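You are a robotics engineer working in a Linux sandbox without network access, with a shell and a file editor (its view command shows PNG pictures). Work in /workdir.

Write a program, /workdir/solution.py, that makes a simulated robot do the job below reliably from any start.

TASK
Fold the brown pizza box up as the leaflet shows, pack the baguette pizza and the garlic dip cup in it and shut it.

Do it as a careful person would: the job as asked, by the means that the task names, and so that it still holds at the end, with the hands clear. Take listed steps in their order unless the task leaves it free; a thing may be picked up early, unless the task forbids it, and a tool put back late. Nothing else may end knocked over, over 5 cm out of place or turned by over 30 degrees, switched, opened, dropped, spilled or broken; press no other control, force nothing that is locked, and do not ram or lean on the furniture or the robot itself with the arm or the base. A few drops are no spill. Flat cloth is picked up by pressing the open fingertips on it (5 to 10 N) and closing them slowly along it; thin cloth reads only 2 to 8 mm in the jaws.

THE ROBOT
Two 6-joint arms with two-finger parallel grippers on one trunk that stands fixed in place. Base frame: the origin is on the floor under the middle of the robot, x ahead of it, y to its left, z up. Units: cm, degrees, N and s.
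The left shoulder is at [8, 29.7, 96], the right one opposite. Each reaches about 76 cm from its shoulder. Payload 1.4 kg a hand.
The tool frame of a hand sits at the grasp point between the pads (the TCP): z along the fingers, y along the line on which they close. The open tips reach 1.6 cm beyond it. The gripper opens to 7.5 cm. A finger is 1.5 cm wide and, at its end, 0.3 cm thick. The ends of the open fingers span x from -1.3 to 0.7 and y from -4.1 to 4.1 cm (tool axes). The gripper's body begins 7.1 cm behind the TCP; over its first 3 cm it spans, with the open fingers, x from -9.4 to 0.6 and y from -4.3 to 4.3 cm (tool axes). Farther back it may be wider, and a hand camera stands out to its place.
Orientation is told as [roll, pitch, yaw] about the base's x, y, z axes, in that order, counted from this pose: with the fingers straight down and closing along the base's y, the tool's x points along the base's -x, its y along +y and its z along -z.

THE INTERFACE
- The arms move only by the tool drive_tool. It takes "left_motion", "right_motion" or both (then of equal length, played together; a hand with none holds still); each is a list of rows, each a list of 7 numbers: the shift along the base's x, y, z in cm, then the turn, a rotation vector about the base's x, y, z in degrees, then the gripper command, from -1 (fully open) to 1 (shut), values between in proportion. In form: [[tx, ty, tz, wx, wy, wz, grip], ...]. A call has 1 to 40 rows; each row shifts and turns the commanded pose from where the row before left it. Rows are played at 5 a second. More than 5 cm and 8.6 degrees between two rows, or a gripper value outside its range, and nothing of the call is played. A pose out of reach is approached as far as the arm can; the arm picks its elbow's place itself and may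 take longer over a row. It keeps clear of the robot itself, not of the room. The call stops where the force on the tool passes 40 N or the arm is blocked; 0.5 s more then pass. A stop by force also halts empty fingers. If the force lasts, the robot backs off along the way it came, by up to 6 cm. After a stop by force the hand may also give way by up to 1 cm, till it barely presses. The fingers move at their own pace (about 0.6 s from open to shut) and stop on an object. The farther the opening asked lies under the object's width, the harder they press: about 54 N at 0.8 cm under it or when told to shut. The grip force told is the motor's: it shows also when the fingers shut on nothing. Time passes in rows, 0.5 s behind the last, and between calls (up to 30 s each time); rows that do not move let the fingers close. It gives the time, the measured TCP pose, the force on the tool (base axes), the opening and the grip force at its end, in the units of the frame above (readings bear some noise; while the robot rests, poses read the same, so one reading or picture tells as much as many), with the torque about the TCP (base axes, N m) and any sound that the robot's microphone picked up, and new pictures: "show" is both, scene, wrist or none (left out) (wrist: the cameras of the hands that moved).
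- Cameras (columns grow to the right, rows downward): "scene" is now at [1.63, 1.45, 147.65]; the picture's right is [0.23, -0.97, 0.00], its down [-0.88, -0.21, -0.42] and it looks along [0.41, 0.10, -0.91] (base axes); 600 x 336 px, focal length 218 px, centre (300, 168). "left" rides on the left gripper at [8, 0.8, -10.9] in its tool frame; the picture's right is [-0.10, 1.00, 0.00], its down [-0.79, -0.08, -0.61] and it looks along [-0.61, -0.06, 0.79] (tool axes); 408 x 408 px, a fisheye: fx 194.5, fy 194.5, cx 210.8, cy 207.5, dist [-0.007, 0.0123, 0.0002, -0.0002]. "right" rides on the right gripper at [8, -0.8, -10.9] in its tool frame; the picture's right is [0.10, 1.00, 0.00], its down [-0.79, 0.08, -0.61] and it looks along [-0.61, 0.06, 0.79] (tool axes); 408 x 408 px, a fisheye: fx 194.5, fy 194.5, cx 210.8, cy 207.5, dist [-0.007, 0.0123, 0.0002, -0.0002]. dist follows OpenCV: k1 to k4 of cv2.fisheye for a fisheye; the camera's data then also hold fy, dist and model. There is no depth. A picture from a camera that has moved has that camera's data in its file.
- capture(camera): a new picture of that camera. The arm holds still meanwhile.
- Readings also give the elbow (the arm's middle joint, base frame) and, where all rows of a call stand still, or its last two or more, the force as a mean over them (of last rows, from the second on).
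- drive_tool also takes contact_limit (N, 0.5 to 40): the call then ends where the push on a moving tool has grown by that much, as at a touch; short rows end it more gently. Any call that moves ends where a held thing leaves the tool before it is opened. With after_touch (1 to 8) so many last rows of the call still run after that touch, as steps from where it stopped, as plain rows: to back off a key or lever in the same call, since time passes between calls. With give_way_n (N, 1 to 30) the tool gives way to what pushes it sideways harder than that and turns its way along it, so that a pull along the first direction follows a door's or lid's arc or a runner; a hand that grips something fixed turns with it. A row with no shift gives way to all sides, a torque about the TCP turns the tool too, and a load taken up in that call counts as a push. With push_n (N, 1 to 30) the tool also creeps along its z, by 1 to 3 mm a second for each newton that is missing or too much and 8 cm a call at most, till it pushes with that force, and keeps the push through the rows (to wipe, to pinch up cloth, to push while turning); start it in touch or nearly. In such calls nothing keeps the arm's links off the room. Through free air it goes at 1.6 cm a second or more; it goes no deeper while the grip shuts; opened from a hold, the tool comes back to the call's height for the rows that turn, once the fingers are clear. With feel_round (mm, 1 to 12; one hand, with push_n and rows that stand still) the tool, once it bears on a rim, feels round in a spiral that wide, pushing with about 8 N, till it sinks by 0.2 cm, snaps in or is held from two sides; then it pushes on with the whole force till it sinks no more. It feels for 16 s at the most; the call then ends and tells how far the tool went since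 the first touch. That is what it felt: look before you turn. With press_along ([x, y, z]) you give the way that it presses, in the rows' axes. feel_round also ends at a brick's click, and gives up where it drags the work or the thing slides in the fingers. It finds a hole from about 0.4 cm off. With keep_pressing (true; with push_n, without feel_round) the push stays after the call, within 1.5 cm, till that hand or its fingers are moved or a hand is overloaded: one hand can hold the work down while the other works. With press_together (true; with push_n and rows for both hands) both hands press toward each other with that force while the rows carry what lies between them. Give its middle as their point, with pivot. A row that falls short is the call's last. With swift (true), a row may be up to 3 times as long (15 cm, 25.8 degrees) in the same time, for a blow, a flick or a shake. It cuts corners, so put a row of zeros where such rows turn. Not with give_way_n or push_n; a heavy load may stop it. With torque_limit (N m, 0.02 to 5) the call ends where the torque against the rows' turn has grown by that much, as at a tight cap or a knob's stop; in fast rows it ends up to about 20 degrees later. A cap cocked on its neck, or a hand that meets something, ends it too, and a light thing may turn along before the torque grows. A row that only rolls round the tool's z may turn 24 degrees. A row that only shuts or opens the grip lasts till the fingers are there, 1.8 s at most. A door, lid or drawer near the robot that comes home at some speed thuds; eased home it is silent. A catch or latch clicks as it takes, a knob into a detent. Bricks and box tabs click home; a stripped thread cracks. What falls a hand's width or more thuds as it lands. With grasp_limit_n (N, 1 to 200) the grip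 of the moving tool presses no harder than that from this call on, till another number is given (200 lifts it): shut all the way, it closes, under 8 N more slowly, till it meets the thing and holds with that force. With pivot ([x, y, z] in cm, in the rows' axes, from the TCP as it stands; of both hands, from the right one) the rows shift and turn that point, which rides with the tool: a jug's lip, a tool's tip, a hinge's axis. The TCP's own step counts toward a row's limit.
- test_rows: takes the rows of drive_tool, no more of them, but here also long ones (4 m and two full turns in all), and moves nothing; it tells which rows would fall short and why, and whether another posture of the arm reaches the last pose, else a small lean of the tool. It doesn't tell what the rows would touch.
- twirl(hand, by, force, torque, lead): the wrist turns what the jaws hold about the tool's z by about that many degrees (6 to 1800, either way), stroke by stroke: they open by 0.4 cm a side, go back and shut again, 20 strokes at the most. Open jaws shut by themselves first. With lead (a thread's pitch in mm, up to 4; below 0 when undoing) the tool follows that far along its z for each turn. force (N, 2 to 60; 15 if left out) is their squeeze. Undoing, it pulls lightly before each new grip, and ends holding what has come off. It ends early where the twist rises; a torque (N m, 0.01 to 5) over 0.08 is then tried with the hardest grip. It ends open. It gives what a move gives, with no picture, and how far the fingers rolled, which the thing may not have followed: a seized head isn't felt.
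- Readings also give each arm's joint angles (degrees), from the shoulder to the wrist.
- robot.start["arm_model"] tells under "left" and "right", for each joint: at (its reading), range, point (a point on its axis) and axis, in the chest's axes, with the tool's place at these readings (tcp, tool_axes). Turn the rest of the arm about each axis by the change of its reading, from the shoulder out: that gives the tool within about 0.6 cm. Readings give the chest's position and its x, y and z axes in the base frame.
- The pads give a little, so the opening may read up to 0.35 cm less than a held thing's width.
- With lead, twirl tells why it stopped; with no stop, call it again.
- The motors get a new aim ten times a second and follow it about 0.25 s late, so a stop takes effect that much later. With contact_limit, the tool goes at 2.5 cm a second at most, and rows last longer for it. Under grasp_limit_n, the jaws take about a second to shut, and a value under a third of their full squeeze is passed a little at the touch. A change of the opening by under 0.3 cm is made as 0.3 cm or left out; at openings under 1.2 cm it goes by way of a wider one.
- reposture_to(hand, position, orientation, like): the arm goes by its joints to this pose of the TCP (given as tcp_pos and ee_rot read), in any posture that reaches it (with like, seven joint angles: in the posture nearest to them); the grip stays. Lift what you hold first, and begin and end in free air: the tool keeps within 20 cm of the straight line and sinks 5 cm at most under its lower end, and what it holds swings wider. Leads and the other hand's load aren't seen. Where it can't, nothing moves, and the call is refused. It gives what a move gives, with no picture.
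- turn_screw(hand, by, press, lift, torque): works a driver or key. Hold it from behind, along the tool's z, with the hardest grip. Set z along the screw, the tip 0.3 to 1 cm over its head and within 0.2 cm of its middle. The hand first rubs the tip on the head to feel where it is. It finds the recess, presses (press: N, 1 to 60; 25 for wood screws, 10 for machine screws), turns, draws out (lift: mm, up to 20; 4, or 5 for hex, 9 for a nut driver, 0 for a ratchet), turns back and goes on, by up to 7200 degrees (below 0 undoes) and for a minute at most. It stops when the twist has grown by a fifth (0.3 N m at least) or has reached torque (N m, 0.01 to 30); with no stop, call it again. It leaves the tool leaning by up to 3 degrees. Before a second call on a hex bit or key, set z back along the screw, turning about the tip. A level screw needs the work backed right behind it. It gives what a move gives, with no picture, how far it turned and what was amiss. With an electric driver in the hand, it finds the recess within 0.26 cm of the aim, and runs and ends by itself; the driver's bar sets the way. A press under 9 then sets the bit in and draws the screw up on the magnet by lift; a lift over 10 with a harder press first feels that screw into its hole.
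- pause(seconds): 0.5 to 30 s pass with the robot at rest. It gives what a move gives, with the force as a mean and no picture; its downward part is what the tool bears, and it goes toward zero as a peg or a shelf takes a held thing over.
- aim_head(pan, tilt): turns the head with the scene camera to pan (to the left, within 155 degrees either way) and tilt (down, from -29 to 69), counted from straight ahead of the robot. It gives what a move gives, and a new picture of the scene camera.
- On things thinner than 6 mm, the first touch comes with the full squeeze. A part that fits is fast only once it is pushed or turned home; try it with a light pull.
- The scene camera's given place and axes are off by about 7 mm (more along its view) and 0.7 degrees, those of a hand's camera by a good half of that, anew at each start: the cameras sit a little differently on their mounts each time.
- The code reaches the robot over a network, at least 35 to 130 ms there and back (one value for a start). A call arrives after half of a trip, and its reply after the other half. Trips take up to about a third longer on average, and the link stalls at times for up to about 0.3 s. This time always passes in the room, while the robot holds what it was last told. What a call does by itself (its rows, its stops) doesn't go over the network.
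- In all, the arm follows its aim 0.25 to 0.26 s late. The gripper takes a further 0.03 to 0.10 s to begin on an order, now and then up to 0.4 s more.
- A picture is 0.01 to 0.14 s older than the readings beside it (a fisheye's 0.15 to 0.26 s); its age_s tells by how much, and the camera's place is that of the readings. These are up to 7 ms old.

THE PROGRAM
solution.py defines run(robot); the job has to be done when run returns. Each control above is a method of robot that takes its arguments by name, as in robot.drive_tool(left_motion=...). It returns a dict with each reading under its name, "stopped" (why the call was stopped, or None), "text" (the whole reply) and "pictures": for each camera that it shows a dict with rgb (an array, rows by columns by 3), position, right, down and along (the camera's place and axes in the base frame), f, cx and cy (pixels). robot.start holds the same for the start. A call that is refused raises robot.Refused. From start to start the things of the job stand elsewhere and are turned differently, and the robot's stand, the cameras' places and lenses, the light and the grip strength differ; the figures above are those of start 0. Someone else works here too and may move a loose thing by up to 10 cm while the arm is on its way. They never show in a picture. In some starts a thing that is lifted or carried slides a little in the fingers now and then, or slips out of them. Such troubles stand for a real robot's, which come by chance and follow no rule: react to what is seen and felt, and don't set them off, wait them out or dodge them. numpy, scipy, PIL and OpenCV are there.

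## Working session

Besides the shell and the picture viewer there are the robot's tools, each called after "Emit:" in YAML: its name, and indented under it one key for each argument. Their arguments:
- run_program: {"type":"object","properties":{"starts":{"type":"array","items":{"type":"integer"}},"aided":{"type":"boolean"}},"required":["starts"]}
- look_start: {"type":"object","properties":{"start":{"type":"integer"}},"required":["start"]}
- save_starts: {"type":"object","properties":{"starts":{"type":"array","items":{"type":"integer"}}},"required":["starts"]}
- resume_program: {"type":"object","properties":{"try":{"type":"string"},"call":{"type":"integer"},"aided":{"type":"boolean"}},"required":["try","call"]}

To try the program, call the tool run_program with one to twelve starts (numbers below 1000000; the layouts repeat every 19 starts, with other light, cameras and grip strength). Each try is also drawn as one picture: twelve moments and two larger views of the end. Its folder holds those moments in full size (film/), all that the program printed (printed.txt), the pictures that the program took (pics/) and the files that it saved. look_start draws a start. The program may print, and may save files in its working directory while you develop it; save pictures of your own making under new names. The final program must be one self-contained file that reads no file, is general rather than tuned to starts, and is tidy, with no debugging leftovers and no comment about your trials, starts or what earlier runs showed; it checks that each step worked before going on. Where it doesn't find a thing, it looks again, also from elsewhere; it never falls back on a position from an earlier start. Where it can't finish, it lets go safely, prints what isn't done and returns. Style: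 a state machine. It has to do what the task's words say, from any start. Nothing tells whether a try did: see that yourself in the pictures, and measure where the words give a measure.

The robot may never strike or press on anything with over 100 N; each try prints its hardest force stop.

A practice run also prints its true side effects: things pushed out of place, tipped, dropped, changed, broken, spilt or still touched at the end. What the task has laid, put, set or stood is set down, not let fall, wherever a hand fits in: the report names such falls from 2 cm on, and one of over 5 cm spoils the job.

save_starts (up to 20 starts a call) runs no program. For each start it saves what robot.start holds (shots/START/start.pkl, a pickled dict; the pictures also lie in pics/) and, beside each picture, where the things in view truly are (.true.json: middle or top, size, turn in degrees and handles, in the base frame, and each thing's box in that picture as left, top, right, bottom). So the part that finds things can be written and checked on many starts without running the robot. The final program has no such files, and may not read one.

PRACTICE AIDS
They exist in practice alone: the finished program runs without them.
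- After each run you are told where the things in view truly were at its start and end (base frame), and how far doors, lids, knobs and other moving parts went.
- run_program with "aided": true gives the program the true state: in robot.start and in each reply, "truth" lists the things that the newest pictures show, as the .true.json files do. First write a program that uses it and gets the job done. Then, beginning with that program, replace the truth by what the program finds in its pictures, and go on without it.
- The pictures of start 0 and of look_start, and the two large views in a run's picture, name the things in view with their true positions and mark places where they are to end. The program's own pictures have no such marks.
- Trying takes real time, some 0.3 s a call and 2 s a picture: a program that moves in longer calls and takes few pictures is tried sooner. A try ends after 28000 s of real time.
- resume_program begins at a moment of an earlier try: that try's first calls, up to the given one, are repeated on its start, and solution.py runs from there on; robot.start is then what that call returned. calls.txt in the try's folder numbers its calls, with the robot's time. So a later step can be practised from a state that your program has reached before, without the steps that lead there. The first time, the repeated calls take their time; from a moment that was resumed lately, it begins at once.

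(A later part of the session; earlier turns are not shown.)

```bash
cd /workdir; cat src/f_moves.py src/g_fold.py src/h_ears.py src/i_front.py
```

```text
# ---------------------------------------------------------------- moving about

class Setback(Exception):
    """A step did not go as planned; the state machine looks again and retries."""


Option = namedtuple('Option', 'hand move cost')  # a move starts from hover(); outline() has goals that stand for all of it


def other(hand):
    return HANDS[hand == 'left']


def grip_axes(closing, lean=0., roll=0., flip=1):
    """Tool axes with the fingers down and closing along the level direction `closing`.

    The hand then rolls about that direction and leans towards it; `flip` picks the camera's side.
    """
    along = unit(np.asarray(closing, float))
    aside = cross(Z, along)
    return turn(aside, lean) @ turn(along, roll) @ np.array([flip * aside, flip * along, -Z]).T


def lifted(pose, height):
    return frame(pose[:3, :3], pose[:3, 3] + height * Z)


def between(A, B, t):
    step = t * step_between(A, B)
    return frame(Rotation.from_rotvec(step[3:], degrees=True).as_matrix() @ A[:3, :3], A[:3, 3] + step[:3])


def apart(A, B):
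    """Distance and angle between two poses."""
    step = step_between(A, B)
    return np.linalg.norm(step[:3]), np.linalg.norm(step[3:])


def hand_at(goal):
    balls = hand_balls(goal.width)
    return np.c_[place(goal.pose, balls[:, :3]), balls[:, 3]]


def swept(option):
    """Spheres over all that the arm takes up during a move."""
    return np.vstack([np.vstack(arm_balls(option.hand, joints_of(option.hand, goal.pose), goal.width))
                      for goal in option.move.outline()])


class Viewpoint:
    """The open hand's camera looks along `sight` at a target, just beyond the fingertips."""

    def __init__(self, target, distance, sight, yaw):
        R = turn(cross(-Z, sight) + 1e-6 * X, np.degrees(np.arccos(-sight[2]))) @ turn(Z, yaw) @ FINGERS_DOWN @ turn(Y, 10)
        self.pose = frame(R, target - distance * sight - R @ CAMERA_AT)

    def outline(self):
        return [Goal(self.pose, OPEN)]


class Mover:
    """Judges poses and takes a hand through free air."""
    PARKED = {'left': np.array([50., -10, 100, 70, 0, 0]), 'right': np.array([-50., -10, 100, 70, 0, 0])}
    PACE = np.array([3, 3, 4, 6, 6, 8])  # joint steps of a route

    def __init__(self, body, scene):
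        self.body, self.scene = body, scene
        self.busy = set()

    def clearance(self, hand, q, width, obstacles):
        """Free space round the arm; the fingers may come down to the table."""
        balls = np.vstack(arm_balls(hand, q, width))
        bulky = balls[balls[:, 3] > 1]
        return min(gap(balls, obstacles), (bulky[:, 2] - bulky[:, 3]).min() - self.scene.table)

    def ease(self, hand, goals, obstacles, enough=-np.inf, snug=NOTHING):
        """How well the arm can do these goals: above 0 it can, and 1 is with room to spare.

        The fingers may come close to what is `snug`.
        """
        arm, worst = self.body.arms[hand], 1.
        for goal in goals:
            free = arm.command(goal.pose)
            loaded = free if goal.force is None else arm.command(goal.pose, goal.force, goal.at)
            worst = min(worst, (leeway(free) - 1) / 12, (leeway(loaded) - 1) / 12, (23 - abs(loaded - free).max()) / 3)
            if worst > enough:
                q = joints_of(hand, goal.pose)
                worst = min(worst, (self.clearance(hand, q, goal.width, obstacles) - .3) / 1.5,
                            4 * gap(arm_balls(hand, q, goal.width)[0], snug),
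                            body_gap(hand, free, goal.width) / 1.5, body_gap(hand, loaded, goal.width) / 1.5)
            if worst <= enough:
                break
        return worst

    def choose(self, options, obstacles, snug=NOTHING, least=0.):
        """The option with the most ease less its cost, or None where none can be done."""
        best, best_score = None, -np.inf
        taken = np.vstack([obstacles] + [self.body.balls(hand) + [0, 0, 0, 1] for hand in self.busy])
        for option in sorted(options, key=lambda option: option.cost):
            if 1 - option.cost <= best_score:
                break
            ease = self.ease(option.hand, option.move.outline(), taken, max(best_score + option.cost, least), snug)
            if ease > least and ease - option.cost > best_score:
                best, best_score = option, ease - option.cost
        return best

    def way(self, hand, pose):
        """How many steps the arm is from a pose."""
        return abs((joints_of(hand, pose) - joints_of(hand, self.body.aim[hand])) / self.PACE).max()

    def _arches(self, hand, start, end):
        """Routes of joint angles from start to end, the lowest first."""
        for rise, out in ((0, 0), (3, 0), (6, 0), (4, 5), (10, 0), (10, 8), (10, -8), (15, 0), (20, 0), (20, -12), (26, -6)):
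            corners = [start]
            for q in (start, end) if rise else ():
                high = joints_of(hand, frame(np.eye(3), rise * Z + out * X) @ links_of(hand, q).tool)
                high[2], high[3] = max(high[2], FORE_BEND + 12), np.clip(high[3], -85, 85)
                corners.append(high)
            corners.append(end)
            yield [a + (b - a) * t for a, b in zip(corners, corners[1:])
                   for t in np.linspace(0, 1, int((abs(b - a) / self.PACE).max()) + 2)[1:]]

    def _route(self, hand, start, end, width, obstacles, wary):
        """The poses of the lowest arch that is clear. It may be as tight as its ends only near them, if that can be had."""
        def margins(q):
            pose = links_of(hand, q).tool
            return np.array([self.clearance(hand, q, width, obstacles), pose[2, 3] - self.scene.table,
                             body_gap(hand, self.body.arms[hand].command(pose), width)])

        ends = [(links_of(hand, q).tool[:3, 3], margins(q) - .3) for q in (start, end)]
        for growth in (.4, .1, 0):
            for route in self._arches(hand, start, end):
                poses = [links_of(hand, q).tool for q in route]
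                needs = [np.min([(3, 6, .5 + wary)] + [tight + growth * np.linalg.norm(pose[:3, 3] - at) for at, tight in ends], 0)
                         for pose in poses]
                if all((margins(q) >= need).all() for q, need in zip(route, needs)):
                    return poses
        return None

    def travel(self, hand, pose, width=None, may_shoo=True):
        """Takes the hand through free air to a pose, moving the other arm aside if it is idle and in the way."""
        body, end = self.body, joints_of(hand, pose)
        may_shoo = may_shoo and other(hand) not in self.busy
        for attempt in range(4):
            obstacles = np.vstack([self.scene.obstacles(), body.balls(other(hand))])
            span = max(body.width(hand), width or 0)
            route = None
            if gap(np.vstack(arm_balls(hand, end, span)), body.balls(other(hand))) > (5 if may_shoo else .3):
                route = self._route(hand, body.joints(hand), end, span, obstacles, attempt)
            if route is None and may_shoo:
                self.park(other(hand))
                may_shoo = False
                continue
            if route is None:
                raise Setback('no free way for the %s hand' % hand)
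            if body.move(hand, *[Goal(step, width) for step in route], speed=4.5, spin=8.4, wait=2) and not body.strayed(hand):
                return
        raise Setback('the %s hand does not get to its place' % hand)

    def make_way(self, option):
        """Parks the other arm if it is idle and near to what this move takes up."""
        idle = other(option.hand)
        if idle not in self.busy and gap(swept(option), self.body.balls(idle)) < 5:
            self.park(idle)

    def park(self, hand):
        pose = links_of(hand, self.PARKED[hand]).tool
        if self.way(hand, pose) > 2:
            self.travel(hand, pose, may_shoo=False)


# ---------------------------------------------------------------- holding and sliding the box

def tip_goal(R, tip, force=None, width=0.):
    return Goal(frame(R, tip - TIP * R[:, 2]), width, force, tip)


class Press:
    """The lowest edge of the shut fingertips bears with a force on a spot of the box."""

    def __init__(self, box, R, spot, force):
        self.box, self.R, self.spot, self.force = box, R, spot, force
        end = SHUT_FINGERS[:8] @ R.T
        self.edge = end[end[:, 2] < end[:, 2].min() + .15].mean(0)

    def goal(self, lift=0., force=None):
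        return tip_goal(self.R, place(self.box, self.spot) - self.edge + lift * Z, force)

    def hover(self):
        return self.goal(6)

    def landing(self):
        return [self.goal(1), self.goal(), self.goal(force=self.force)]

    def leaving(self):
        return [self.goal(), self.hover()]

    def outline(self):
        return [self.hover(), self.landing()[-1]]


class Slide:
    """Both open fingertips press on the box's floor and draw it over the table."""
    PRESS, DRAG = 17., .33

    def __init__(self, start, end, spot, yaw, roll, spread):
        self.spread, self.grip = spread, frame(grip_axes(turn(Z, yaw) @ Y, 0, roll), [*spot, CARD])
        lag = np.clip(step_between(start, end)[5], -3, 3)
        self.start, self.end = start @ self.grip, end @ self.grip @ frame(turn(self.grip[2, :3], lag), 0 * Z)

    def goal(self, t, press=0., drag=0., lift=0.):
        tips = lifted(between(self.start, self.end, t), lift)
        way = self.end[:3, 3] - self.start[:3, 3]
        return tip_goal(tips[:3, :3], tips[:3, 3], press * (drag * way / max(np.linalg.norm(way), 1) - Z), self.spread)

    def box_at(self, t):
        return between(self.start, self.end, t) @ inverse(self.grip)

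    def hover(self):
        return self.goal(0, lift=6.5)

    def landing(self):
        return [self.goal(0, lift=1), self.goal(0), self.goal(0, self.PRESS)]

    def drawing(self):
        return [self.goal(t, self.PRESS, self.DRAG) for t in np.linspace(0, 1, 9)]

    def leaving(self):
        return [self.goal(1, self.PRESS / 2), self.goal(1), self.goal(1, lift=6.5)]

    def outline(self):
        return [self.hover(), *self.drawing()[::4], self.leaving()[-1]]

# ---------------------------------------------------------------- creasing a flap that lies on the table

Flap = namedtuple('Flap', 'middle outward length spread panels')
FLAPS = {'inner': Flap((0, -14.2), (0, -1), 4.33, 1.9, ('top', 'inner')),
         'flap': Flap((0, 32.), (0, 1), 3.35, 3, ('flap',))}
for _s, _tag in ((1, '+'), (-1, '-')):
    FLAPS['side' + _tag] = Flap((9.05 * _s, 0), (_s, 0), 4.3, 3.5, ('side' + _tag,))
    FLAPS['wing' + _tag] = Flap((8.58 * _s, 23.5), (_s, 0), 3.35, 3, ('wing' + _tag,))


class Stroke:
    """One bend of a flap by one hand.

    The inner fingertip pins the card to the table behind the crease. The outer finger takes the
    flap's edge, and the hand leans inwards about the inner tip while the jaws close. A flat flap
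    is lifted by friction alone, so it takes a few strokes, each from the bend that the last one left.
    """

    def __init__(self, box, flap, bend, goal, along, roll, flip, effort=1., most_lean=28.):
        self.length, self.bend, self.roll, self.flip, self.most_lean = flap.length, bend, roll, flip, most_lean
        self.effort, self.choices = effort, (along, roll, flip, effort)
        self.out = box[:3, :3] @ [*flap.outward, 0]
        self.crease = place(box, [*flap.middle, CARD]) + along * cross(Z, self.out)
        self.flat = bend < 11
        stiff = bend < 4.5 and len(flap.panels) == 1
        self.inset = 1. if stiff else min(6.9 - self.length * cos(bend), self.length * (.8 if bend < 44 else 1.3))
        self.inset = min(self.inset, 2.3) if self.flat else self.inset
        self.lean, self.skew = (-atan(CARD, self.length + self.inset) if self.flat else 0.), 0.
        self.end = min(goal, 30. if stiff else 60. if bend < 18 else 110. if bend < 44 else
                       132. if self.inset < self.length + .5 else 180.)
        self.squeeze = 15. if stiff else 12.
        self.tip = self.crease - self.inset * self.out
        self.last = self.lean, self.start_width()

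    def goal(self, lean, width, lift=0., down=0., inward=0., share=0., opening=None):
        """The hand with its inner tip `lift` over its place; the press acts at `share` of the way to the outer tip."""
        R = grip_axes(self.out, -lean - self.skew, self.roll, self.flip)
        across, at = self.flip * R[:, 1], self.tip + lift * Z
        return Goal(frame(R, at + across * width / 2 - TIP * R[:, 2]), width if opening is None else opening,
                    -self.effort * (down * Z + inward * self.out), at + share * width * across)

    def anchor(self, pose, width):
        """Counts on from where the inner tip has come down; two tips down also tell the hand's true lean."""
        self.tip = place(pose, [0, -self.flip * width / 2, TIP])
        self.inset = (self.crease - self.tip) @ self.out
        if self.flat:
            self.skew = np.clip(atan(self.flip * pose[2, 1], 1) + atan(CARD, width), -3, 3)

    def feel(self, pose, width):
        """With the edge between the jaws, their width tells how far the inner tip is from the crease."""
        self.tip = place(pose, [0, -self.flip * width / 2, TIP])
        self.inset = width + .1 - self.length * cos(self.bend)

    def gain(self):
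        """By how much more the flap should stay bent after the stroke."""
        return max(.6 * (self.end - 11) - self.bend, 0)

    def width_at(self, bend, lean):
        if bend - lean < 90:
            return self.length * cos(bend - lean) + self.inset * cos(lean) + CARD / 2 * sin(bend - lean)
        return (self.inset * sin(bend) + CARD) / sin(bend - lean)

    def lean_at(self, bend):
        """The lean at which the flap's edge stays on the same spot of the outer pad."""
        leans = np.linspace(-5, 60, 131)
        overlap = self.length * sin(bend - leans) - self.inset * sin(leans)
        first = self.length * sin(self.bend - self.lean) - self.inset * sin(self.lean)
        return np.interp(-first, -overlap, leans)

    def start_width(self):
        return min(OPEN, self.width_at(self.bend, self.lean) + .9)

    def hover(self):
        return self.goal(self.lean, self.start_width(), lift=self.length * sin(self.bend) + 1.5)

    def landing(self):
        width = self.start_width()
        return [self.goal(self.lean, width, lift=1), self.goal(self.lean, width),
                self.goal(self.lean, width, down=18, share=.5 if self.flat else 0)]

    def taking(self):
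        width = self.width_at(self.bend, self.lean)
        return [self.goal(self.lean, self.start_width(), down=23, inward=4, share=.25 * self.flat),
                self.goal(self.lean, width, down=23, inward=4, share=.25 * self.flat, opening=width - 1.2 * (self.bend < 35))]

    def bending(self):
        goals = []
        for bend in np.r_[[self.bend] * 3 * int(self.bend < 18), np.linspace(self.bend, self.end, 9)[1:]]:
            lean = self.lean_at(bend) if self.bend < 44 else self.most_lean * min(1, (bend - self.bend) / 40)
            if lean > self.most_lean + 2 and self.bend < 18:
                break
            lean = min(lean, self.most_lean)
            width, over = self.width_at(bend, lean), np.clip((bend - 115) / 35, 0, 1)
            goals.append(self.goal(lean, width, down=26 - 3 * over, inward=(5.5 if self.flat else 4.5) * (1 - .5 * over),
                                   share=-.15 + .85 * over, opening=max(width - (1.3 if self.bend < 18 else .6), 0)))
            self.last, reached = (lean, width), bend
        self.end = reached
        return goals

    def outline(self):
        return [self.landing()[-1], *self.bending()[::-3], self.hover()]

    def leaving(self):
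        """The tip keeps the card pinned until the flap has sprung back."""
        lean, width = self.last
        wide = min(OPEN, width + 4.5)
        opening = [self.goal(lean * (1 - .6 * t), width + (wide - width) * t, down=20) for t in (.25, .5, .75, 1, 1)]
        return opening + [self.goal(.4 * lean, wide), self.goal(.2 * lean, wide, lift=self.length + 1.5)]


# ---------------------------------------------------------------- the ears


def free_axes(towards, leans):
    """Tool axes for shut fingers, leaning towards each of some level directions, with a cost for the lean."""
    for direction in towards:
        for lean in leans:
            for yaw in range(0, 360, 30):
                yield turn(cross(Z, direction), lean) @ grip_axes(turn(Z, yaw) @ Y), lean / 100


def blend(R0, R1, t):
    return Rotation.from_rotvec(np.clip(t, 0, 1) * Rotation.from_matrix(R1 @ R0.T).as_rotvec()).as_matrix() @ R0


class EarSweep:
    """Shut fingertips take an ear round its crease, turning from the axes R0 to R1 on the way.

    At first they must push low and far out, or the soft side tips inwards and the ear digs into the card.
    """

    def __init__(self, scene, ear, end, R0, R1):
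        s, e = (1 if ear[-1] == '+' else -1), (1 if ear[0] == 'b' else -1)
        side = scene.box @ panel_frames(scene.angles)['side' + ear[-1]]
        self.root = place(side, [10.2 * s, 9.22 * e, CARD / 2])
        self.along, self.inward, self.up = e * side[:3, 1], side[:3, 2], s * side[:3, 0]
        self.length = 4.87 if e > 0 else 5.45
        self.first, self.end, self.R0, self.R1 = min(scene.angles[ear], 70), end, R0, R1

    def touch(self, bend):
        """Axes, fingertip and push at this bend, and the height of the touch over its distance from the crease."""
        R = blend(self.R0, self.R1, (bend - 85) / 50)
        ray, normal = cos(bend) * self.along + sin(bend) * self.inward, cos(bend) * self.inward - sin(bend) * self.along
        radius = self.length - np.interp(bend, [80, 140], [1.3, 1.8])
        points = SHUT_FINGERS @ R.T @ np.array([ray, self.up, normal]).T + [radius, 0, 0]
        points = points[(points[:, 1] < 2.9) & (points[:, 0] < self.length)]
        out, height, stand_off = points[np.argmax(points[:, 2] - .03 * points[:, 1])]
        return R, self.root + radius * ray - (stand_off + CARD / 2) * normal, normal, (height + 1) / max(out, .5)

    def tipping(self):
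        return np.mean([self.touch(bend)[3] for bend in (10, 35, 60, 85)])

    def goal(self, bend, clear=0., lift=0., push=0.):
        R, tip, normal, _ = self.touch(bend)
        return tip_goal(R, tip - clear * normal + lift * Z, push * normal)

    def hover(self):
        return self.goal(self.first, 1.2, 4.5)

    def starting(self):
        return [self.hover(), self.goal(self.first, 1.2)] + [self.goal(bend, push=2) for bend in np.linspace(self.first, 85, 7)[1:]]

    def ending(self):
        return [self.goal(bend, push=2) for bend in np.linspace(85, self.end, 5)[1:]]

    def leaving(self):
        return [self.goal(self.end - 30), self.goal(self.end - 65, .5), self.goal(self.end - 65, .5, 5)]

    def outline(self):
        return [self.goal(self.first, 1.2), self.goal(85, push=2)] + (self.ending()[::-2] if self.end > 85 else [])


# ---------------------------------------------------------------- the front wall

class Roll:
    """One hand raises the front wall and rolls the inner wall over it.

    Shut fingers slip under the inner wall's lifted edge and sweep it up. The jaws then open, so
    that one finger backs the front wall while the other turns the inner wall down and presses it home.
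    """

    def __init__(self, box, u, roll, flip):
        self.box, self.u, self.roll, self.flip = box, u, roll, flip

    def goal(self, tip, lean, width=0., force=(0, 0), opening=None):
        """The inner fingertip at (v, z) = `tip`, the hand leaning outwards."""
        R = grip_axes(self.box[:3, 1], -lean, self.roll, self.flip)
        at = place(self.box, [self.u, *tip])
        return Goal(frame(R, at - self.flip * R[:, 1] * width / 2 - TIP * R[:, 2]), width if opening is None else opening,
                    self.box[:3, :3] @ [0, *force], at)

    def inner_tip(self, pose, width):
        return place(inverse(self.box) @ pose, [0, self.flip * width / 2, TIP])[1:]

    @staticmethod
    def on_inner_wall(front, over, off, radius=2.2):
        """A point `off` outside the inner wall, and the way to push there."""
        top = min(.78 * over, 90)
        point = np.array([-9.55, CARD / 2])
        for length, bend in ((4.32, front), (.68, front + top), (radius, front + over)):
            point = point + length * np.array([-cos(bend), sin(bend)])
        push = np.array([sin(front + over), cos(front + over)])
        return point - off * push, push

    def turned(self, tip):
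        """How far the inner wall is turned over if the fingertip rests on it."""
        overs = np.arange(10., 185, 2)
        behind = [(tip - point) @ push for point, push in (self.on_inner_wall(91, over, .25) for over in overs)]
        return overs[np.argmin(np.abs(behind))]

    def hover(self):
        return self.goal((-20.2, 7), 45)

    def landing(self):
        return [self.hover(), self.goal((-20.2, 1.3), 45), self.goal((-19.8, .3), 45), self.goal((-17.7, .3), 45, force=(2, 0))]

    def raising(self, first=5):
        goals = []
        for front in np.linspace(first, 90, 9):
            tip, push = self.on_inner_wall(front, 38, .3 + max(0, 45 - front) / 40, np.interp(front, [5, 50], [2.8, 2.6]))
            goals.append(self.goal(tip, 45, np.interp(front, [25, 70], [0, 4.8]), 4 * push))
        return goals

    def turning(self, over, force):
        lean = np.interp(over, [45, 90, 135, 160], [44, 26, 6, 0])
        tip, push = self.on_inner_wall(91, over, .25, 2.9)
        width = max((tip[0] + 9.85) / cos(lean), np.interp(over, [45, 100, 135], [4.8, 4.8, 0]))
        held = np.clip((over - 90) / 30, 0, 1)
        return self.goal(tip, lean, width, (force * push[0] * (1 - held) + 2 * held, force * push[1]), width - .6 * (over > 125))

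    def pinching(self, press=0., opening=0.):
        """The jaws hold the doubled wall low down."""
        return self.goal((-8.72 + opening / 2, 1.3), 0, .98 + opening, (0, -press), opening=.98 + opening if opening else 0.)

    def leaving(self):
        return [self.pinching()] + [self.pinching(opening=2.)] * 3 + [self.goal((-7.7, 8), 0, 3.)]

    def outline(self):
        return [*self.landing()[::3], self.raising()[-1], *[self.turning(over, 14) for over in (60, 100, 140, 175)], self.pinching(24)]
```

```bash
cd /workdir; cat src/m_work.py
```

```text
# ---------------------------------------------------------------- working by sight

def slanted(azimuth, slant):
    return np.array([sin(slant) * cos(azimuth), sin(slant) * sin(azimuth), -cos(slant)])


class Worker:
    """The skills that the steps of the job share: looking, holding, sliding the box and carrying food."""

    def __init__(self, robot):
        self.body, self.scene = Body(robot), Scene()
        self.sight, self.mover = Sight(self.body, self.scene), Mover(self.body, self.scene)
        self.holding = {}

    # Looking

    def look(self, camera):
        shot = self.sight.shoot(camera)
        return shot if self.sight.observe(shot) else None

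    def view(self, hands, target, distance, sights, yaws=range(-90, 91, 30)):
        """Takes a hand to where it sees the target along one of the sights, each given with its cost."""
        options = [Option(hand, view, cost + self.mover.way(hand, view.pose) / 60 + abs(yaw - np.mean(yaws)) / 400)
                   for sight, cost in sights for yaw in yaws for view in [Viewpoint(target, distance, sight, yaw)]
                   for hand in hands if hand not in self.mover.busy and view.pose[2, 3] > self.scene.table + 5]
        option = self.mover.choose(options, self.scene.obstacles() + [0, 0, 0, 1.5])
        if option:
            self.mover.travel(option.hand, option.move.pose, OPEN)
        return option

    def inspect(self, *names, within=2., hands=HANDS):
        """Measures folds, from other places too if one picture leaves them in doubt."""
        used = []
        for _ in range(2 + len(names)):
            name = max(names, key=self.sight.spread)
            if self.sight.spread(name) < within:
                return
            target = place(self.scene.box @ panel_frames(self.scene.angles)[name], SCATTER[name].mean(0))
            sights = [-Z] + [slanted(azimuth, slant) for azimuth in range(0, 360, 45) for slant in (20, 40)]
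            marks = np.array([self.sight.telling(target - 23 * sight, name) for sight in sights])
            costs = 1 - marks / marks.max() + [sum(np.linalg.norm(sight - s) < .4 for n, s in used if n == name) / 2 for sight in sights]
            option = self.view(hands, target, 23, list(zip(sights, costs)))
            if option is None:
                break
            used.append((name, option.move.pose[:3, :3] @ turn(Y, -10)[:, 2]))
            self.look(option.hand)
        if max(map(self.sight.spread, names)) > 2 * within:
            raise Setback('cannot see how the %s stands' % name)

    def approach(self, option):
        """Goes to hover over the box and takes its bearings from there; tells whether the box is still in its place."""
        before, hand, goal = self.scene.box, option.hand, option.move.hover()
        self.mover.make_way(option)
        self.mover.travel(hand, goal.pose, goal.width)
        if not self.look(hand) and not self.look('scene'):
            raise Setback('the box is not where it was')
        shift, spin = apart(before, self.scene.box)
        return shift < 1.5 and spin < 4

    def spot_food(self, shot):
        """Notes the food that a picture of the whole bench shows in a new place."""
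        scene, eye = self.scene, self.sight.camera(shot)[:3, 3]
        for name in set(FOOD) - (scene.packed & set(scene.food)):
            known = scene.food.get(name)
            pose = find_food(self.sight, shot, name, scene.table + CARD * (name in scene.packed))
            if pose is None or known is not None and behind(shot.hiding, eye, place(pose, FOOD[name].balls[:, :3]), 1.5).any():
                continue
            if known is None or cdist(Layout.spine(name, known), Layout.spine(name, pose)).min(1).max() > 2:
                scene.food[name] = pose

    def find_closely(self, name):
        """Measures a food from above with a hand's camera."""
        for attempt in range(3):
            if attempt or name not in self.scene.food:
                self.scene.food.pop(name, None)
                for hand in HANDS:
                    self.mover.park(hand)
                self.body.aim_head(*HEAD_VIEWS[attempt])
                self.spot_food(self.sight.shoot('scene'))
            if name in self.scene.food:
                spot = self.scene.food[name][:3, 3]
                sights = [(-Z, 0)] + [(slanted(azimuth, slant), slant / 80) for azimuth in range(-90, 91, 45) for slant in (20, 40)]
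                option = self.view(HANDS, spot, 25, sights)
                if option and self.see_food(option.hand, name) is not None:
                    return self.scene.food[name]
        raise Setback('the %s is not in sight' % name)

    def see_food(self, hand, name, held=False):
        """Looks for a food round its last known pose."""
        scene, shot = self.scene, self.sight.shoot(hand)
        self.sight.observe(shot, span=0)
        near = scene.food[name]
        inside = abs((inverse(scene.box) @ near)[:2, 3]).max() < 9
        pose = find_food(self.sight, shot, name, near[2, 3] if held else scene.table + CARD * inside, near)
        if pose is not None:
            ray = unit(pose[:3, 3] - self.sight.camera(shot)[:3, 3])
            away = unit(ray * [1, 1, 0])
            farther = (pose - near)[:3, 3] @ away
            if abs(farther) < 2:  # a flat view tells the distance badly
                pose[:3, 3] -= farther * max(1 - (ray[2] / .6) ** 2, 0) * away
            scene.food[name] = pose
        return pose

    # Holding the box

    def own_side(self, hand):
        """The ways from the box to this hand's end of it and to its shoulder."""
        box = self.scene.box
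        return [(1 if hand == 'left' else -1) * box[:3, 1], unit((SHOULDER[hand] - box[:3, 3]) * [1, 1, 0])]

    def plan_hold(self, hand, spots, force, avoid, least, leans=(20, 35), without=()):
        """A way to hold the box down at one of the spots that keeps off the spheres `avoid`."""
        presses = [(Press(self.scene.box, R, spot, force), cost + .1 * k)
                   for k, spot in enumerate(spots) for R, cost in free_axes(self.own_side(hand), leans)]
        options = [Option(hand, press, cost + max(3 - room, 0) / 2) for press, cost in presses
                   for room in [gap(np.vstack(arm_balls(hand, joints_of(hand, press.landing()[-1].pose), 0)), avoid)] if room > .8]
        return self.mover.choose(options, self.scene.obstacles(without), least=least)

    def hold(self, option):
        """Puts a hand on the box; tells whether the box was still in its place for that."""
        hand, press = option.hand, option.move
        if not self.approach(option):
            return False
        press.box, self.holding[hand] = self.scene.box, press
        self.mover.busy.add(hand)
        self.body.move(hand, press.hover(), press.landing()[0], speed=2.5)
        if not self.body.move(hand, *press.landing()[1:], speed=.7, wait=1):
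            raise Setback('the %s hand cannot hold the box down' % hand)
        if self.body.pose(hand)[2, 3] < press.goal().pose[2, 3] - 1.5:
            raise Setback('the %s hand has slipped off the box' % hand)
        return True

    def set_up(self, planner):
        """Plans a move with a hold, puts the one hand on the box and the other over its place; gives the move's option."""
        for _ in range(4):
            option, hold = self.planned(planner)
            if self.hold(hold) and self.approach(option):
                return option
            self.let_go()
        raise Setback('the box does not stay in its place')

    def let_go(self):
        for hand in list(self.holding):
            self.body.move(hand, *self.holding.pop(hand).leaving())
            self.mover.busy.discard(hand)

    # Placing the box

    def plan_slide(self, station):
        scene = self.scene
        aboard = np.vstack([scene.box_balls(), scene.food_balls(scene.loose())])
        spots = [(u, v) for u in (0, 3, -3, 5.5, -5.5) for v in (4, 0, -3, -5.5, 6)] if scene.packed else [(0, 4), (0, 0), (3, 4), (-3, 4)]
        slides = [(Slide(scene.box, station, (u, v), yaw, roll, spread), abs(roll) / 60 + abs(v - 4) / 30 + abs(u) / 15 + (OPEN - spread) / 5)
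                  for u, v in spots for yaw in range(-120, 121, 30) for roll in (0, 15, -15, 30) for spread in (OPEN, 3.5)]
        options = [Option(hand, slide, cost) for slide, cost in slides if gap(hand_at(slide.goal(0)), aboard) > .4 for hand in HANDS]
        return self.mover.choose(options, np.vstack([scene.food_balls(scene.packed), scene.clutter]))

    def slide(self, station):
        """Draws the box to a station, after taking the food out of its way."""
        for _ in range(4):
            shift, spin = apart(self.scene.box, station)
            self.clear(station)
            if shift < 1.2 and spin < 3.5:
                return
            option = self.plan_slide(station) or self.plan_slide(between(self.scene.box, station, .5))
            if option is None:
                raise Setback('cannot slide the box')
            hand, slide = option.hand, option.move
            if not self.approach(option):
                continue
            slide.start = self.scene.box @ slide.grip
            self.body.move(hand, slide.landing()[0], speed=2.5)
            if self.body.move(hand, *slide.landing()[1:], speed=.7, wait=1):
                self.body.move(hand, *slide.drawing(), speed=1, spin=2, wait=2)
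            self.body.move(hand, *slide.leaving(), wait=1)
            self.sight.box_may_move(1 + shift / 10, 2 + spin / 5, slide.box_at(1))
            if not self.look('scene') and not self.look(hand):
                raise Setback('lost sight of the box')
            self.look(hand)

    def stations(self, count=180):
        """Places for the box, the nearest to its present one first."""
        here = self.scene.box
        return Layout(self.scene).stations(np.r_[here[:2, 3], atan(here[1, 0], here[0, 0])], count)

    def tend_bench(self):
        """Makes room again if somebody has moved the box or the food."""
        self.spot_food(self.sight.shoot('scene'))
        layout = Layout(self.scene)
        if layout.in_the_way(self.scene.box, 1.5) or layout.borne(self.scene.box) < -.5:
            for station in self.stations()[:1]:
                self.slide(station)

    def station_for(self, planner, least, count):
        """One of the `count` nearest places at which the planner finds a move with that ease."""
        here = self.scene.box
        try:
            for self.scene.box in self.stations(count)[::count // 60]:
                if planner(least):
                    return self.scene.box
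            return None
        finally:
            self.scene.box = here

    def planned(self, planner):
        """The planner's choice; if the arms cannot do it here, the box is first slid to where they can."""
        self.tend_bench()
        for _ in range(3):
            plan = planner(0.)
            if plan:
                return plan
            station = self.station_for(planner, .35, 180)
            station = self.station_for(planner, .05, 600) if station is None else station
            if station is None:
                break
            self.slide(station)
        raise Setback('the arms cannot reach for the next move')

    # Carrying food

    def clear(self, station):
        """Sets aside the food that is in the way of the work at this station."""
        for _ in range(4):
            for name in Layout(self.scene).in_the_way(station):
                self.find_closely(name)
            moves = Layout(self.scene).clearing(station)[1]
            if not moves:
                return
            self.bring(*moves[0])

    def plan_carry(self, name, places):
        """The best way to take a food to one of the places, each given with its cost."""
        scene, start = self.scene, self.scene.food[name]
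        snug = np.vstack([scene.box_balls(), scene.food_balls([name])])
        ends = [(end, cost + apart(start, end)[1] / 400) for pose, cost in places[:12] + places[12::len(places) // 12 + 1]
                for yaw in range(0, 360, 180 if name == 'baguette' else 30) for end in [pose @ frame(turn(Z, yaw), 0 * Z)]]
        options = [Option(hand, Carry(name, start, end, grasp), cost + extra) for hand in HANDS for grasp, cost in grasps(name)
                   if self.mover.ease(hand, [Goal(start @ grasp, OPEN)], scene.clutter, 0, snug) > 0 for end, extra in ends]
        return self.mover.choose(options, scene.clutter, snug)

    def bring(self, name, places):
        """Carries a food to one of the places or, if no one grip does for that, nearer."""
        option = self.plan_carry(name, places) or self.plan_carry(name, Layout(self.scene).nearer(name))
        if option is None:
            raise Setback('no way to carry the ' + name)
        self.mover.make_way(option)
        self.pick(option.hand, name, option.move)
        self.put(option.hand, name, option.move)

    def pick(self, hand, name, carry):
        self.mover.travel(hand, carry.hover().pose, OPEN)
        seen = self.see_food(hand, name)
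        if seen is None or apart(carry.start, seen)[0] > 2 or apart(carry.start, seen)[1] > 12:
            raise Setback('the %s has been moved' % name)
        carry.start = seen
        self.body.move(hand, carry.hover(), carry.at(seen, OPEN, 2.5))
        if not self.body.move(hand, carry.taking(), speed=.8, wait=1):
            raise Setback('the fingers do not get round the ' + name)
        self.body.move(hand, Goal(width=carry.food.grip), wait=9, grasp_limit_n=5)
        self.check_held(hand, name)

    def put(self, hand, name, carry):
        scene, body, grasp, squeeze = self.scene, self.body, carry.grasp, self.body.squeeze(hand)
        del scene.food[name]
        for end in (carry.end, carry.end, carry.end, carry.start, carry.start):  # at worst, back to where it lay
            carry = Carry(name, body.pose(hand) @ inverse(carry.grasp), end, carry.grasp)
            arrived = body.move(hand, *carry.carrying(scene.obstacles()), speed=1.5, spin=6, wait=2)
            self.check_held(hand, name)
            if body.squeeze(hand) < .6 * squeeze:  # it has slid down, and must not be pressed on to the floor
                carry.grasp = lifted(grasp, 1.2)
            if arrived:
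                break
        scene.food[name] = held = body.pose(hand) @ inverse(carry.grasp)
        seen = self.see_food(hand, name, held=True)  # it may have slid along the fingers
        if seen is not None and apart(held, seen)[0] < 4:
            carry.grasp = inverse(seen) @ body.pose(hand)
        body.move(hand, carry.at(carry.end, lift=held[2, 3] - carry.end[2, 3]), carry.setting(), speed=.8, wait=2)
        body.move(hand, *carry.leaving(), wait=1)
        scene.food[name] = carry.end
        self.see_food(hand, name)

    def check_held(self, hand, name):
        if self.body.squeeze(hand) < 1.2 or self.body.width(hand) > FOOD[name].width + .3:
            self.body.move(hand, Goal(width=OPEN), wait=4)
            raise Setback('the %s is not in the fingers' % name)

    # Leaving off

    def withdraw(self):
        """Lifts both hands off the work and takes them out of the way."""
        self.let_go()
        for hand in HANDS:
            pose = self.body.pose(hand)
            if pose[2, 3] < self.scene.table + 10:
                self.body.move(hand, Goal(lifted(pose, self.scene.table + 10 - pose[2, 3])), wait=2)
        for hand in HANDS * 2:  # one may be in the other's way at first
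            with suppress(Setback):
                self.mover.park(hand)
```

```bash
cd /workdir; cat src/n_folder.py src/p_job.py
```

```text
# ---------------------------------------------------------------- the steps of the folding

ROLLS = (0, -15, 15, -28, 28)


class Folder(Worker):
    """Plans and carries out each kind of fold."""

    def __init__(self, robot):
        super().__init__(robot)
        self.misses = Counter()  # strokes that left their flap as it was

    def bend_of(self, name):
        return sum(self.scene.angles[panel] for panel in FLAPS[name].panels)

    def plan_stroke(self, name, goal, least):
        flap, bend = FLAPS[name], self.bend_of(name)
        needed = .6 if bend > 65 and goal < 100 else 1
        rolls = ROLLS[:1] if bend < 4.5 and len(flap.panels) == 1 else ROLLS  # only a level fingertip catches a flat edge
        strokes = [(Stroke(self.scene.box, flap, bend, goal, along, roll, flip, needed * effort), 3 * (1 - effort) + abs(roll) / 70 + abs(along) / 25)
                   for flip in (1, -1) for roll in rolls for along in (0, -flap.spread, flap.spread) for effort in (1, .92)]
        options = [Option(hand, stroke, cost + self.mover.way(hand, stroke.hover().pose) / 150 + .4 * self.misses[name, hand, stroke.choices[:3]])
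                   for stroke, cost in strokes for hand in HANDS]
        return self.mover.choose(options, self.scene.obstacles(flap.panels + (EARS if name.startswith('side') else ())), least=least)

    def stroke(self, name, goal):
        """One stroke towards the overbend `goal`; gives the bend that it aimed at."""
        flap, body = FLAPS[name], self.body
        option = self.planned(lambda least: self.plan_stroke(name, goal, least))
        if not self.approach(option):
            return 0
        hand, stroke = option.hand, Stroke(self.scene.box, flap, option.move.bend, goal, *option.move.choices)
        body.move(hand, stroke.hover(), stroke.landing()[0], speed=2.5)
        down = body.move(hand, *stroke.landing()[1:], speed=.6, wait=1)
        stroke.anchor(body.pose(hand), body.width(hand))
        if down and body.move(hand, *stroke.taking(), speed=.6, wait=4, grasp_limit_n=8):
            if stroke.bend < 30 and body.squeeze(hand) > 4:
                stroke.feel(body.pose(hand), body.width(hand))
            body.move(hand, *stroke.bending(), speed=1.3, spin=3.5, wait=25 if stroke.end > 135 else 3, grasp_limit_n=stroke.squeeze)
        body.move(hand, *stroke.leaving(), wait=1)
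        self.sight.box_may_move(.3, 1)
        self.sight.expect(max(stroke.gain() / 2, 5), **{flap.panels[-1]: stroke.bend + .8 * stroke.gain()})
        for ear in EARS if name.startswith('side') and stroke.end > 100 else ():
            self.sight.may_bend(3 * (ear[-1] == name[-1]), **{ear: 1})
        self.inspect(flap.panels[-1], hands=[hand])
        self.misses[name, hand, stroke.choices[:3]] += self.bend_of(name) < stroke.bend + .3 * stroke.gain()
        return stroke.end

    def crease(self, name, wanted, goal):
        """Strokes a flap until it stays bent by `wanted`; `goal` is the overbend that should do it."""
        for _ in range(14):
            self.inspect(FLAPS[name].panels[-1])
            before = self.bend_of(name)
            if before >= wanted:
                return
            if self.stroke(name, goal) >= goal and self.bend_of(name) > min(before + 2, wanted - 8):
                goal = min(goal + (wanted + 2 - self.bend_of(name)) / .58, 168)
        raise Setback('the %s does not stay bent' % name)

    def straighten(self, side):
        """Brings a side upright again that the work on its ears has pushed out."""
        for least in (84, 81, 79):
            self.inspect(side)
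            if self.bend_of(side) < least:
                self.stroke(side, 92)

    # The ears

    def plan_ear(self, ear, end, least):
        scene, hand = self.scene, 'left' if ear[0] == 'b' else 'right'
        side, (away, home) = 'side' + ear[-1], self.own_side(hand)
        out = (1 if ear[-1] == '+' else -1) * scene.box[:3, 0]
        axes = [(R, cost + .3 * (R[:, 2] @ away > -.1)) for R, cost in free_axes([away, unit(away + out), out, home], (10, 20, 30))]
        room = scene.obstacles((ear, side)), scene.box_balls(set(PANELS) - {side}), least
        first = self.mover.choose([Option(hand, sweep, cost + 2 * sweep.tipping())
                                   for R, cost in axes for sweep in [EarSweep(scene, ear, 85, R, R)]], *room)
        if first is None:
            return None
        R0 = first.move.R0
        turns = [np.degrees(Rotation.from_matrix(R @ R0.T).magnitude()) for R, _ in axes]
        whole = self.mover.choose([Option(hand, sweep, cost / 2 + by / 200 + sweep.touch(end)[3] / 3)
                                   for (R, cost), by in zip(axes, turns) if by < 110 for sweep in [EarSweep(scene, ear, end, R0, R)]], *room)
        spots = [(0, v if hand == 'right' else -v, CARD) for v in (4, 7)]
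        hold = whole and self.plan_hold(other(hand), spots, -20 * Z, swept(whole), least)
        return hold and (whole, hold)

    def sweep_ear(self, ear, wanted, end):
        scene, body, sight, side = self.scene, self.body, self.sight, 'side' + ear[-1]
        for _ in range(5):
            self.inspect(ear, side, within=3)
            if scene.angles[ear] >= wanted:
                return
            if scene.angles[side] < 72:
                self.straighten(side)
            hand, planned, _ = self.set_up(lambda least: self.plan_ear(ear, end, least))
            sweep = EarSweep(scene, ear, end, planned.R0, planned.R1)
            if body.move(hand, *sweep.starting(), speed=1.2):
                body.move(hand, *sweep.ending(), speed=1.2, wait=10)
            body.move(hand, *sweep.leaving(), wait=1)
            sight.box_may_move(.3, 1.5)
            sight.may_bend(5, **{side: 1})
            sight.expect(22, **{ear: 65})
            self.let_go()
            self.inspect(ear, side, within=3)
            if scene.angles[ear] > 50:
                end = min(end + (wanted + 4 - scene.angles[ear]) / .58, 172)
        raise Setback('an ear does not stay in')

    # The front wall

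    def plan_roll(self, least):
        scene = self.scene
        options = [Option('right', Roll(scene.box, roll, flip), abs(roll) / 70) for flip in (1, -1) for roll in ROLLS]
        roll = self.mover.choose(options, scene.obstacles(FRONT), least=least)
        hold = roll and self.plan_hold('left', [(0, 4, CARD), (0, 7, CARD)], -26 * Z - 4 * scene.box[:3, 1], swept(roll), least)
        return hold and (roll, hold)

    def roll_over(self):
        body = self.body
        hand, roll, _ = self.set_up(self.plan_roll)
        roll.box, body.clicks = self.scene.box, 0
        body.move(hand, *roll.landing()[:2])
        body.move(hand, *roll.landing()[2:], speed=.7, wait=2)
        body.move(hand, *roll.raising(), speed=1, spin=3, wait=1)
        over, stalls = 38, 0
        while over < 165 and stalls < 4:
            goals = [roll.turning(o, min(o / 6, 14) + 3 * stalls) for o in np.linspace(over, min(over + 22, 178), 3)[1:]]
            body.move(hand, *goals, speed=.8, spin=3, wait=2, grasp_limit_n=20)
            over, before = roll.turned(roll.inner_tip(body.pose(hand), body.width(hand))), over
            stalls += over < before + 5
        if over < 165:
            body.move(hand, *[roll.turning(o, 2) for o in (over - 15, 60, 45)], roll.goal((-15, 10), 45, 4.8), speed=1.5, spin=5)
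            raise Setback('the inner wall does not roll over')
        body.move(hand, roll.pinching(opening=1.), wait=2)
        body.move(hand, roll.pinching(), wait=6, grasp_limit_n=20)
        body.move(hand, roll.pinching(14), roll.pinching(27), speed=.5, wait=3)
        body.move(hand, *roll.leaving(), speed=1.5)
        self.let_go()
        self.sight.box_may_move(.4, 1.5)
        self.sight.expect(1, **{'front': 89.5, 'top': 80, 'inner': 99, 'fear+': 90, 'fear-': 90})
        self.sight.expect(2, **{'side+': 89, 'side-': 89})

    def press_tabs(self):
        """Presses on the wall's top until both tabs have clicked into their slots."""
        def plan(least):
            presses = [Press(self.scene.box, self.scene.box[:3, :3] @ grip_axes(closing, lean, roll), (u, -9.05, 4.75), -force * Z)
                       for closing in (X, -X, Y, -Y) for lean in (0, 12, -12) for roll in (0, 12, -12)]
            return self.mover.choose([Option(hand, press, (1 + press.R[2, 2]) * 8 + abs(press.R[:, 1] @ self.scene.box[:3, 1]) / 3)
                                      for press in presses for hand in HANDS], self.scene.obstacles(FRONT), least=least)

        for u, force in ((0, 20), (4.5, 23), (-4.5, 23), (0, 27)):
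            if self.hold(self.planned(plan)):
                self.body.pause(.8)
                self.let_go()
            if self.body.clicks >= 2:
                self.sight.lock(**dict(zip(FRONT + ('side+', 'side-'), (89.4, 86, 93, 89.5, 89.5, 89, 89))))
                return
        raise Setback('the tabs do not click')

    # The back wall

    def plan_lid(self, least):
        scene, lift = self.scene, None
        obstacles = scene.obstacles(LID)
        if scene.opened() < LidPush.LOWEST:
            lift = self.mover.choose([Option('left', LidLift(scene, top, roll, flip), abs(roll) / 100 + (80 - top) / 30)
                                      for top in (80, 70, 60) for roll in (*ROLLS, 38, -38) for flip in (1, -1)], obstacles, least=least)
            if lift is None:
                return None
        push = self.mover.choose([Option('left', LidPush(scene, 106, u, rolls, 1), cost + abs(u) / 20)
                                  for u in (0, 3, -3) for rolls, cost in LidPush.ROLLS], obstacles, least=least)
        hold = push and self.plan_hold('right', [(0, -2, CARD), (3, -2, CARD), (0, -4, CARD), (3, -4.5, CARD)], -20 * Z,
                                       np.vstack([scene.lid_balls(90, 100, 110), swept(lift or push), swept(push)]), least, (20, 35, 45))
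        return hold and self.plan_shut(least) and (lift or push, hold)

    def lift_lid(self):
        """Bends the back wall and the lid up past upright; they then stay raised at a slant."""
        scene, body, sight = self.scene, self.body, self.sight
        for _ in range(5):
            hand, move, _ = self.set_up(self.plan_lid)
            move.box = scene.box
            if isinstance(move, LidLift):
                body.move(hand, move.hover(), move.goal(0, 4.), speed=1.5, wait=1)
                body.move(hand, move.goal(0, 0.), wait=6, grasp_limit_n=20)
                body.move(hand, *move.lifting(), spin=5, wait=8)
                body.move(hand, *move.lowering(), spin=5, wait=1)
                body.move(hand, *move.leaving())
                sight.expect(3, back=14, lid=5)
            else:
                body.move(hand, *move.pushing(), spin=5, wait=15)
                body.move(hand, *move.leaving(38), speed=3, wait=1)
                sight.expect(3, back=28, lid=7)
            sight.box_may_move(.3, 1.5)
            sight.may_bend(8, back=1, lid=.2)
            sight.may_bend(3, flap=1)
            self.let_go()
            self.inspect('back', 'lid', within=3)
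            if isinstance(move, LidPush) and scene.opened() > LidShut.LOWEST:
                return
        raise Setback('the lid does not stay up')

    # Shutting

    def plan_shut(self, least):
        scene = self.scene
        for u in (3.5, -3.5):
            shut = self.mover.choose([Option('left', LidShut(scene, u, rolls, 1), cost) for rolls, cost in LidPush.ROLLS],
                                     np.vstack([scene.food_balls(), scene.clutter]), least=least)
            hold = shut and self.plan_hold('right', [(-2.1 * u, -9., 4.65)], -12 * Z,
                                           np.vstack([scene.lid_balls(130, 145, 160), swept(shut)]), least, (40, 50, 58), FRONT)
            if hold:
                return shut, hold
        return None

    def shut_lid(self):
        body = self.body
        hand, shut, _ = self.set_up(self.plan_shut)
        shut.box = self.scene.box
        body.move(hand, *shut.pushing(), spin=5, wait=3)
        body.move(hand, *shut.reaching(), speed=1, spin=4, wait=1, grasp_limit_n=12)
        body.move(hand, *shut.bending(), speed=1, spin=4, wait=2)
        body.move(hand, *shut.entering(), speed=1, spin=4, wait=2)
        self.let_go()
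        body.move(hand, *shut.closing(), speed=.6, spin=4, wait=45)
        body.move(hand, shut.pressing(0), shut.pressing(0, 1.5), speed=.4)
        body.move(hand, shut.pressing(0, 6), wait=1)
        self.sight.box_may_move(.7, 3)
        self.sight.expect(2, back=89, lid=90, flap=86)
        self.sight.may_bend(20, lid=1, back=.2)

    # Packing

    def inside(self, name):
        """Tells whether the food lies on the box's floor, clear of the walls."""
        spine = place(inverse(self.scene.box), np.c_[Layout.spine(name, self.scene.food[name]), np.zeros(5)])
        return abs(spine[:, :2] - [0, .2]).max() + FOOD[name].width / 2 < 8.3

    def berths(self, name):
        """Places in the box for a food, each with its cost. The baguette has most room aslant, off the middle."""
        if name == 'baguette':
            spots = [(*(side * np.clip(room, 0, 3) * [1 if yaw > 90 else -1, 1]), yaw, .8 * max(-room.min(), 0))
                     for yaw in (0, 22, 45, 68, 90, 112, 135, 158) for side in (1, -1)
                     for room in [4.4 - 4.9 * abs(np.array([cos(yaw), sin(yaw)]))]]
        else:
            taken = place(inverse(self.scene.box), np.c_[Layout.spine('baguette', self.scene.food['baguette']), np.zeros(5)])
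            spots = [(u, v, 0, max(7.8 - room, 0) / 3 + np.hypot(u, v) / 20) for u in np.linspace(-4.3, 4.3, 5) for v in np.linspace(-4.3, 4.3, 5)
                     for room in [cdist([(u, v + .4)], taken[:, :2]).min()] if room > 6.1]
        return [(self.scene.box @ frame(turn(Z, yaw), [u, v + .4, CARD]), cost) for u, v, yaw, cost in sorted(spots, key=lambda spot: spot[3])]


# ---------------------------------------------------------------- the job

HOME = np.array([40., 15, 2])  # x, y and yaw of the box where both arms reach all its folds
HEAD_VIEWS = ((10, 58), (-10, 55), (28, 52))
STEPS = ('survey', 'make_room', 'raise_sides', 'fold_ears', 'roll_front', 'lock_front', 'crease_lid', 'raise_back', 'pack', 'shut')
MOST_SETBACKS = 7  # in one step


class Job(Folder):
    """The state machine. Each state does what is still missing of its step, checks it, and names the next state."""

    def work(self, state=STEPS[0]):
        setbacks = Counter()
        while state != 'done':
            if state in STEPS:
                self.step = state
            try:
                state = getattr(self, state)()
            except (Setback, self.body.robot.Refused) as trouble:
                print('%s: %s' % (self.step, trouble))
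                setbacks[self.step] += 1
                if setbacks[self.step] > MOST_SETBACKS:
                    break
                state = 'recover'
        self.withdraw()
        print('The box is folded, packed and shut.' if state == 'done' else 'Not done: ' + ', '.join(STEPS[STEPS.index(self.step):]))

    def recover(self):
        """Clears the view, finds the box and the food again, and goes back to the step that was broken off."""
        self.withdraw()
        self.sight.box_may_move(1, 3)
        for pan, tilt in HEAD_VIEWS:
            self.body.aim_head(pan, tilt)
            shot = self.sight.shoot('scene')
            if self.sight.observe(shot) or self.sight.find(shot):
                self.spot_food(shot)
                break
        return self.step

    def survey(self):
        for hand in HANDS:
            self.mover.park(hand)
        for pan, tilt in HEAD_VIEWS:
            self.body.aim_head(pan, tilt)
            shot = self.sight.shoot('scene')
            if self.sight.find(shot):
                break
        else:
            raise Setback('the box is not in sight')
        self.spot_food(shot)
        map_bench(self.sight, shot)
        for hand, v in zip(HANDS, (10, -2)):
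            for azimuth, slant, yaw in ((0, 10, 0), (45, 25, 50), (-45, 25, -50), (180, 15, 0)):
                sights = [(slanted(azimuth, slant), 0)] + [(slanted(a, s), .2 + s / 200) for a in (-40, 0, 40) for s in (20, 40)]
                if self.view([hand], place(self.scene.box, [0, v, 0]), 28, sights, (yaw - 25, yaw, yaw + 25)):
                    self.look(hand)
            self.mover.park(hand)
        shot = self.look('scene')
        if shot is None:
            raise Setback('the box is not in sight')
        self.spot_food(shot)
        map_bench(self.sight, shot)
        return 'make_room'

    def make_room(self):
        for name in set(FOOD) - set(self.scene.food):
            self.find_closely(name)
        stations = Layout(self.scene).stations(HOME)
        if not stations:
            raise Setback('there is no room to work in')
        self.slide(stations[0])
        return 'raise_sides'

    def raise_sides(self):
        for name in ('side+', 'side-'):
            self.crease(name, 84.5, 152)
        return 'fold_ears'

    def fold_ears(self):
        for ear in EARS:
            self.sweep_ear(ear, *((70, 143) if ear[0] == 'f' else (76, 150)))
        for name in ('side+', 'side-'):
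            self.straighten(name)
        return 'roll_front'

    def roll_front(self):
        self.crease('inner', 13, 60)
        self.roll_over()
        return 'lock_front'

    def lock_front(self):
        self.press_tabs()
        return 'crease_lid'

    def crease_lid(self):
        for name in ('wing+', 'wing-'):
            self.crease(name, 86, 154)
        self.crease('flap', 61, 122)
        return 'raise_back'

    def raise_back(self):
        self.lift_lid()
        return 'pack'

    def pack(self):
        for _ in range(7):
            for name in FOOD:
                self.find_closely(name)
                if not self.inside(name):
                    self.scene.packed.discard(name)
                    self.bring(name, self.berths(name))
                    break
                self.scene.packed.add(name)
            else:
                return 'shut'
        raise Setback('the food does not lie well in the box')

    def shut(self):
        for _ in range(4):
            self.inspect('lid', 'back', within=2.5)
            if self.scene.opened() > 175:
                return 'done'
            self.shut_lid()
        raise Setback('the lid does not stay shut')


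def run(robot):
    Job(robot).work()
```

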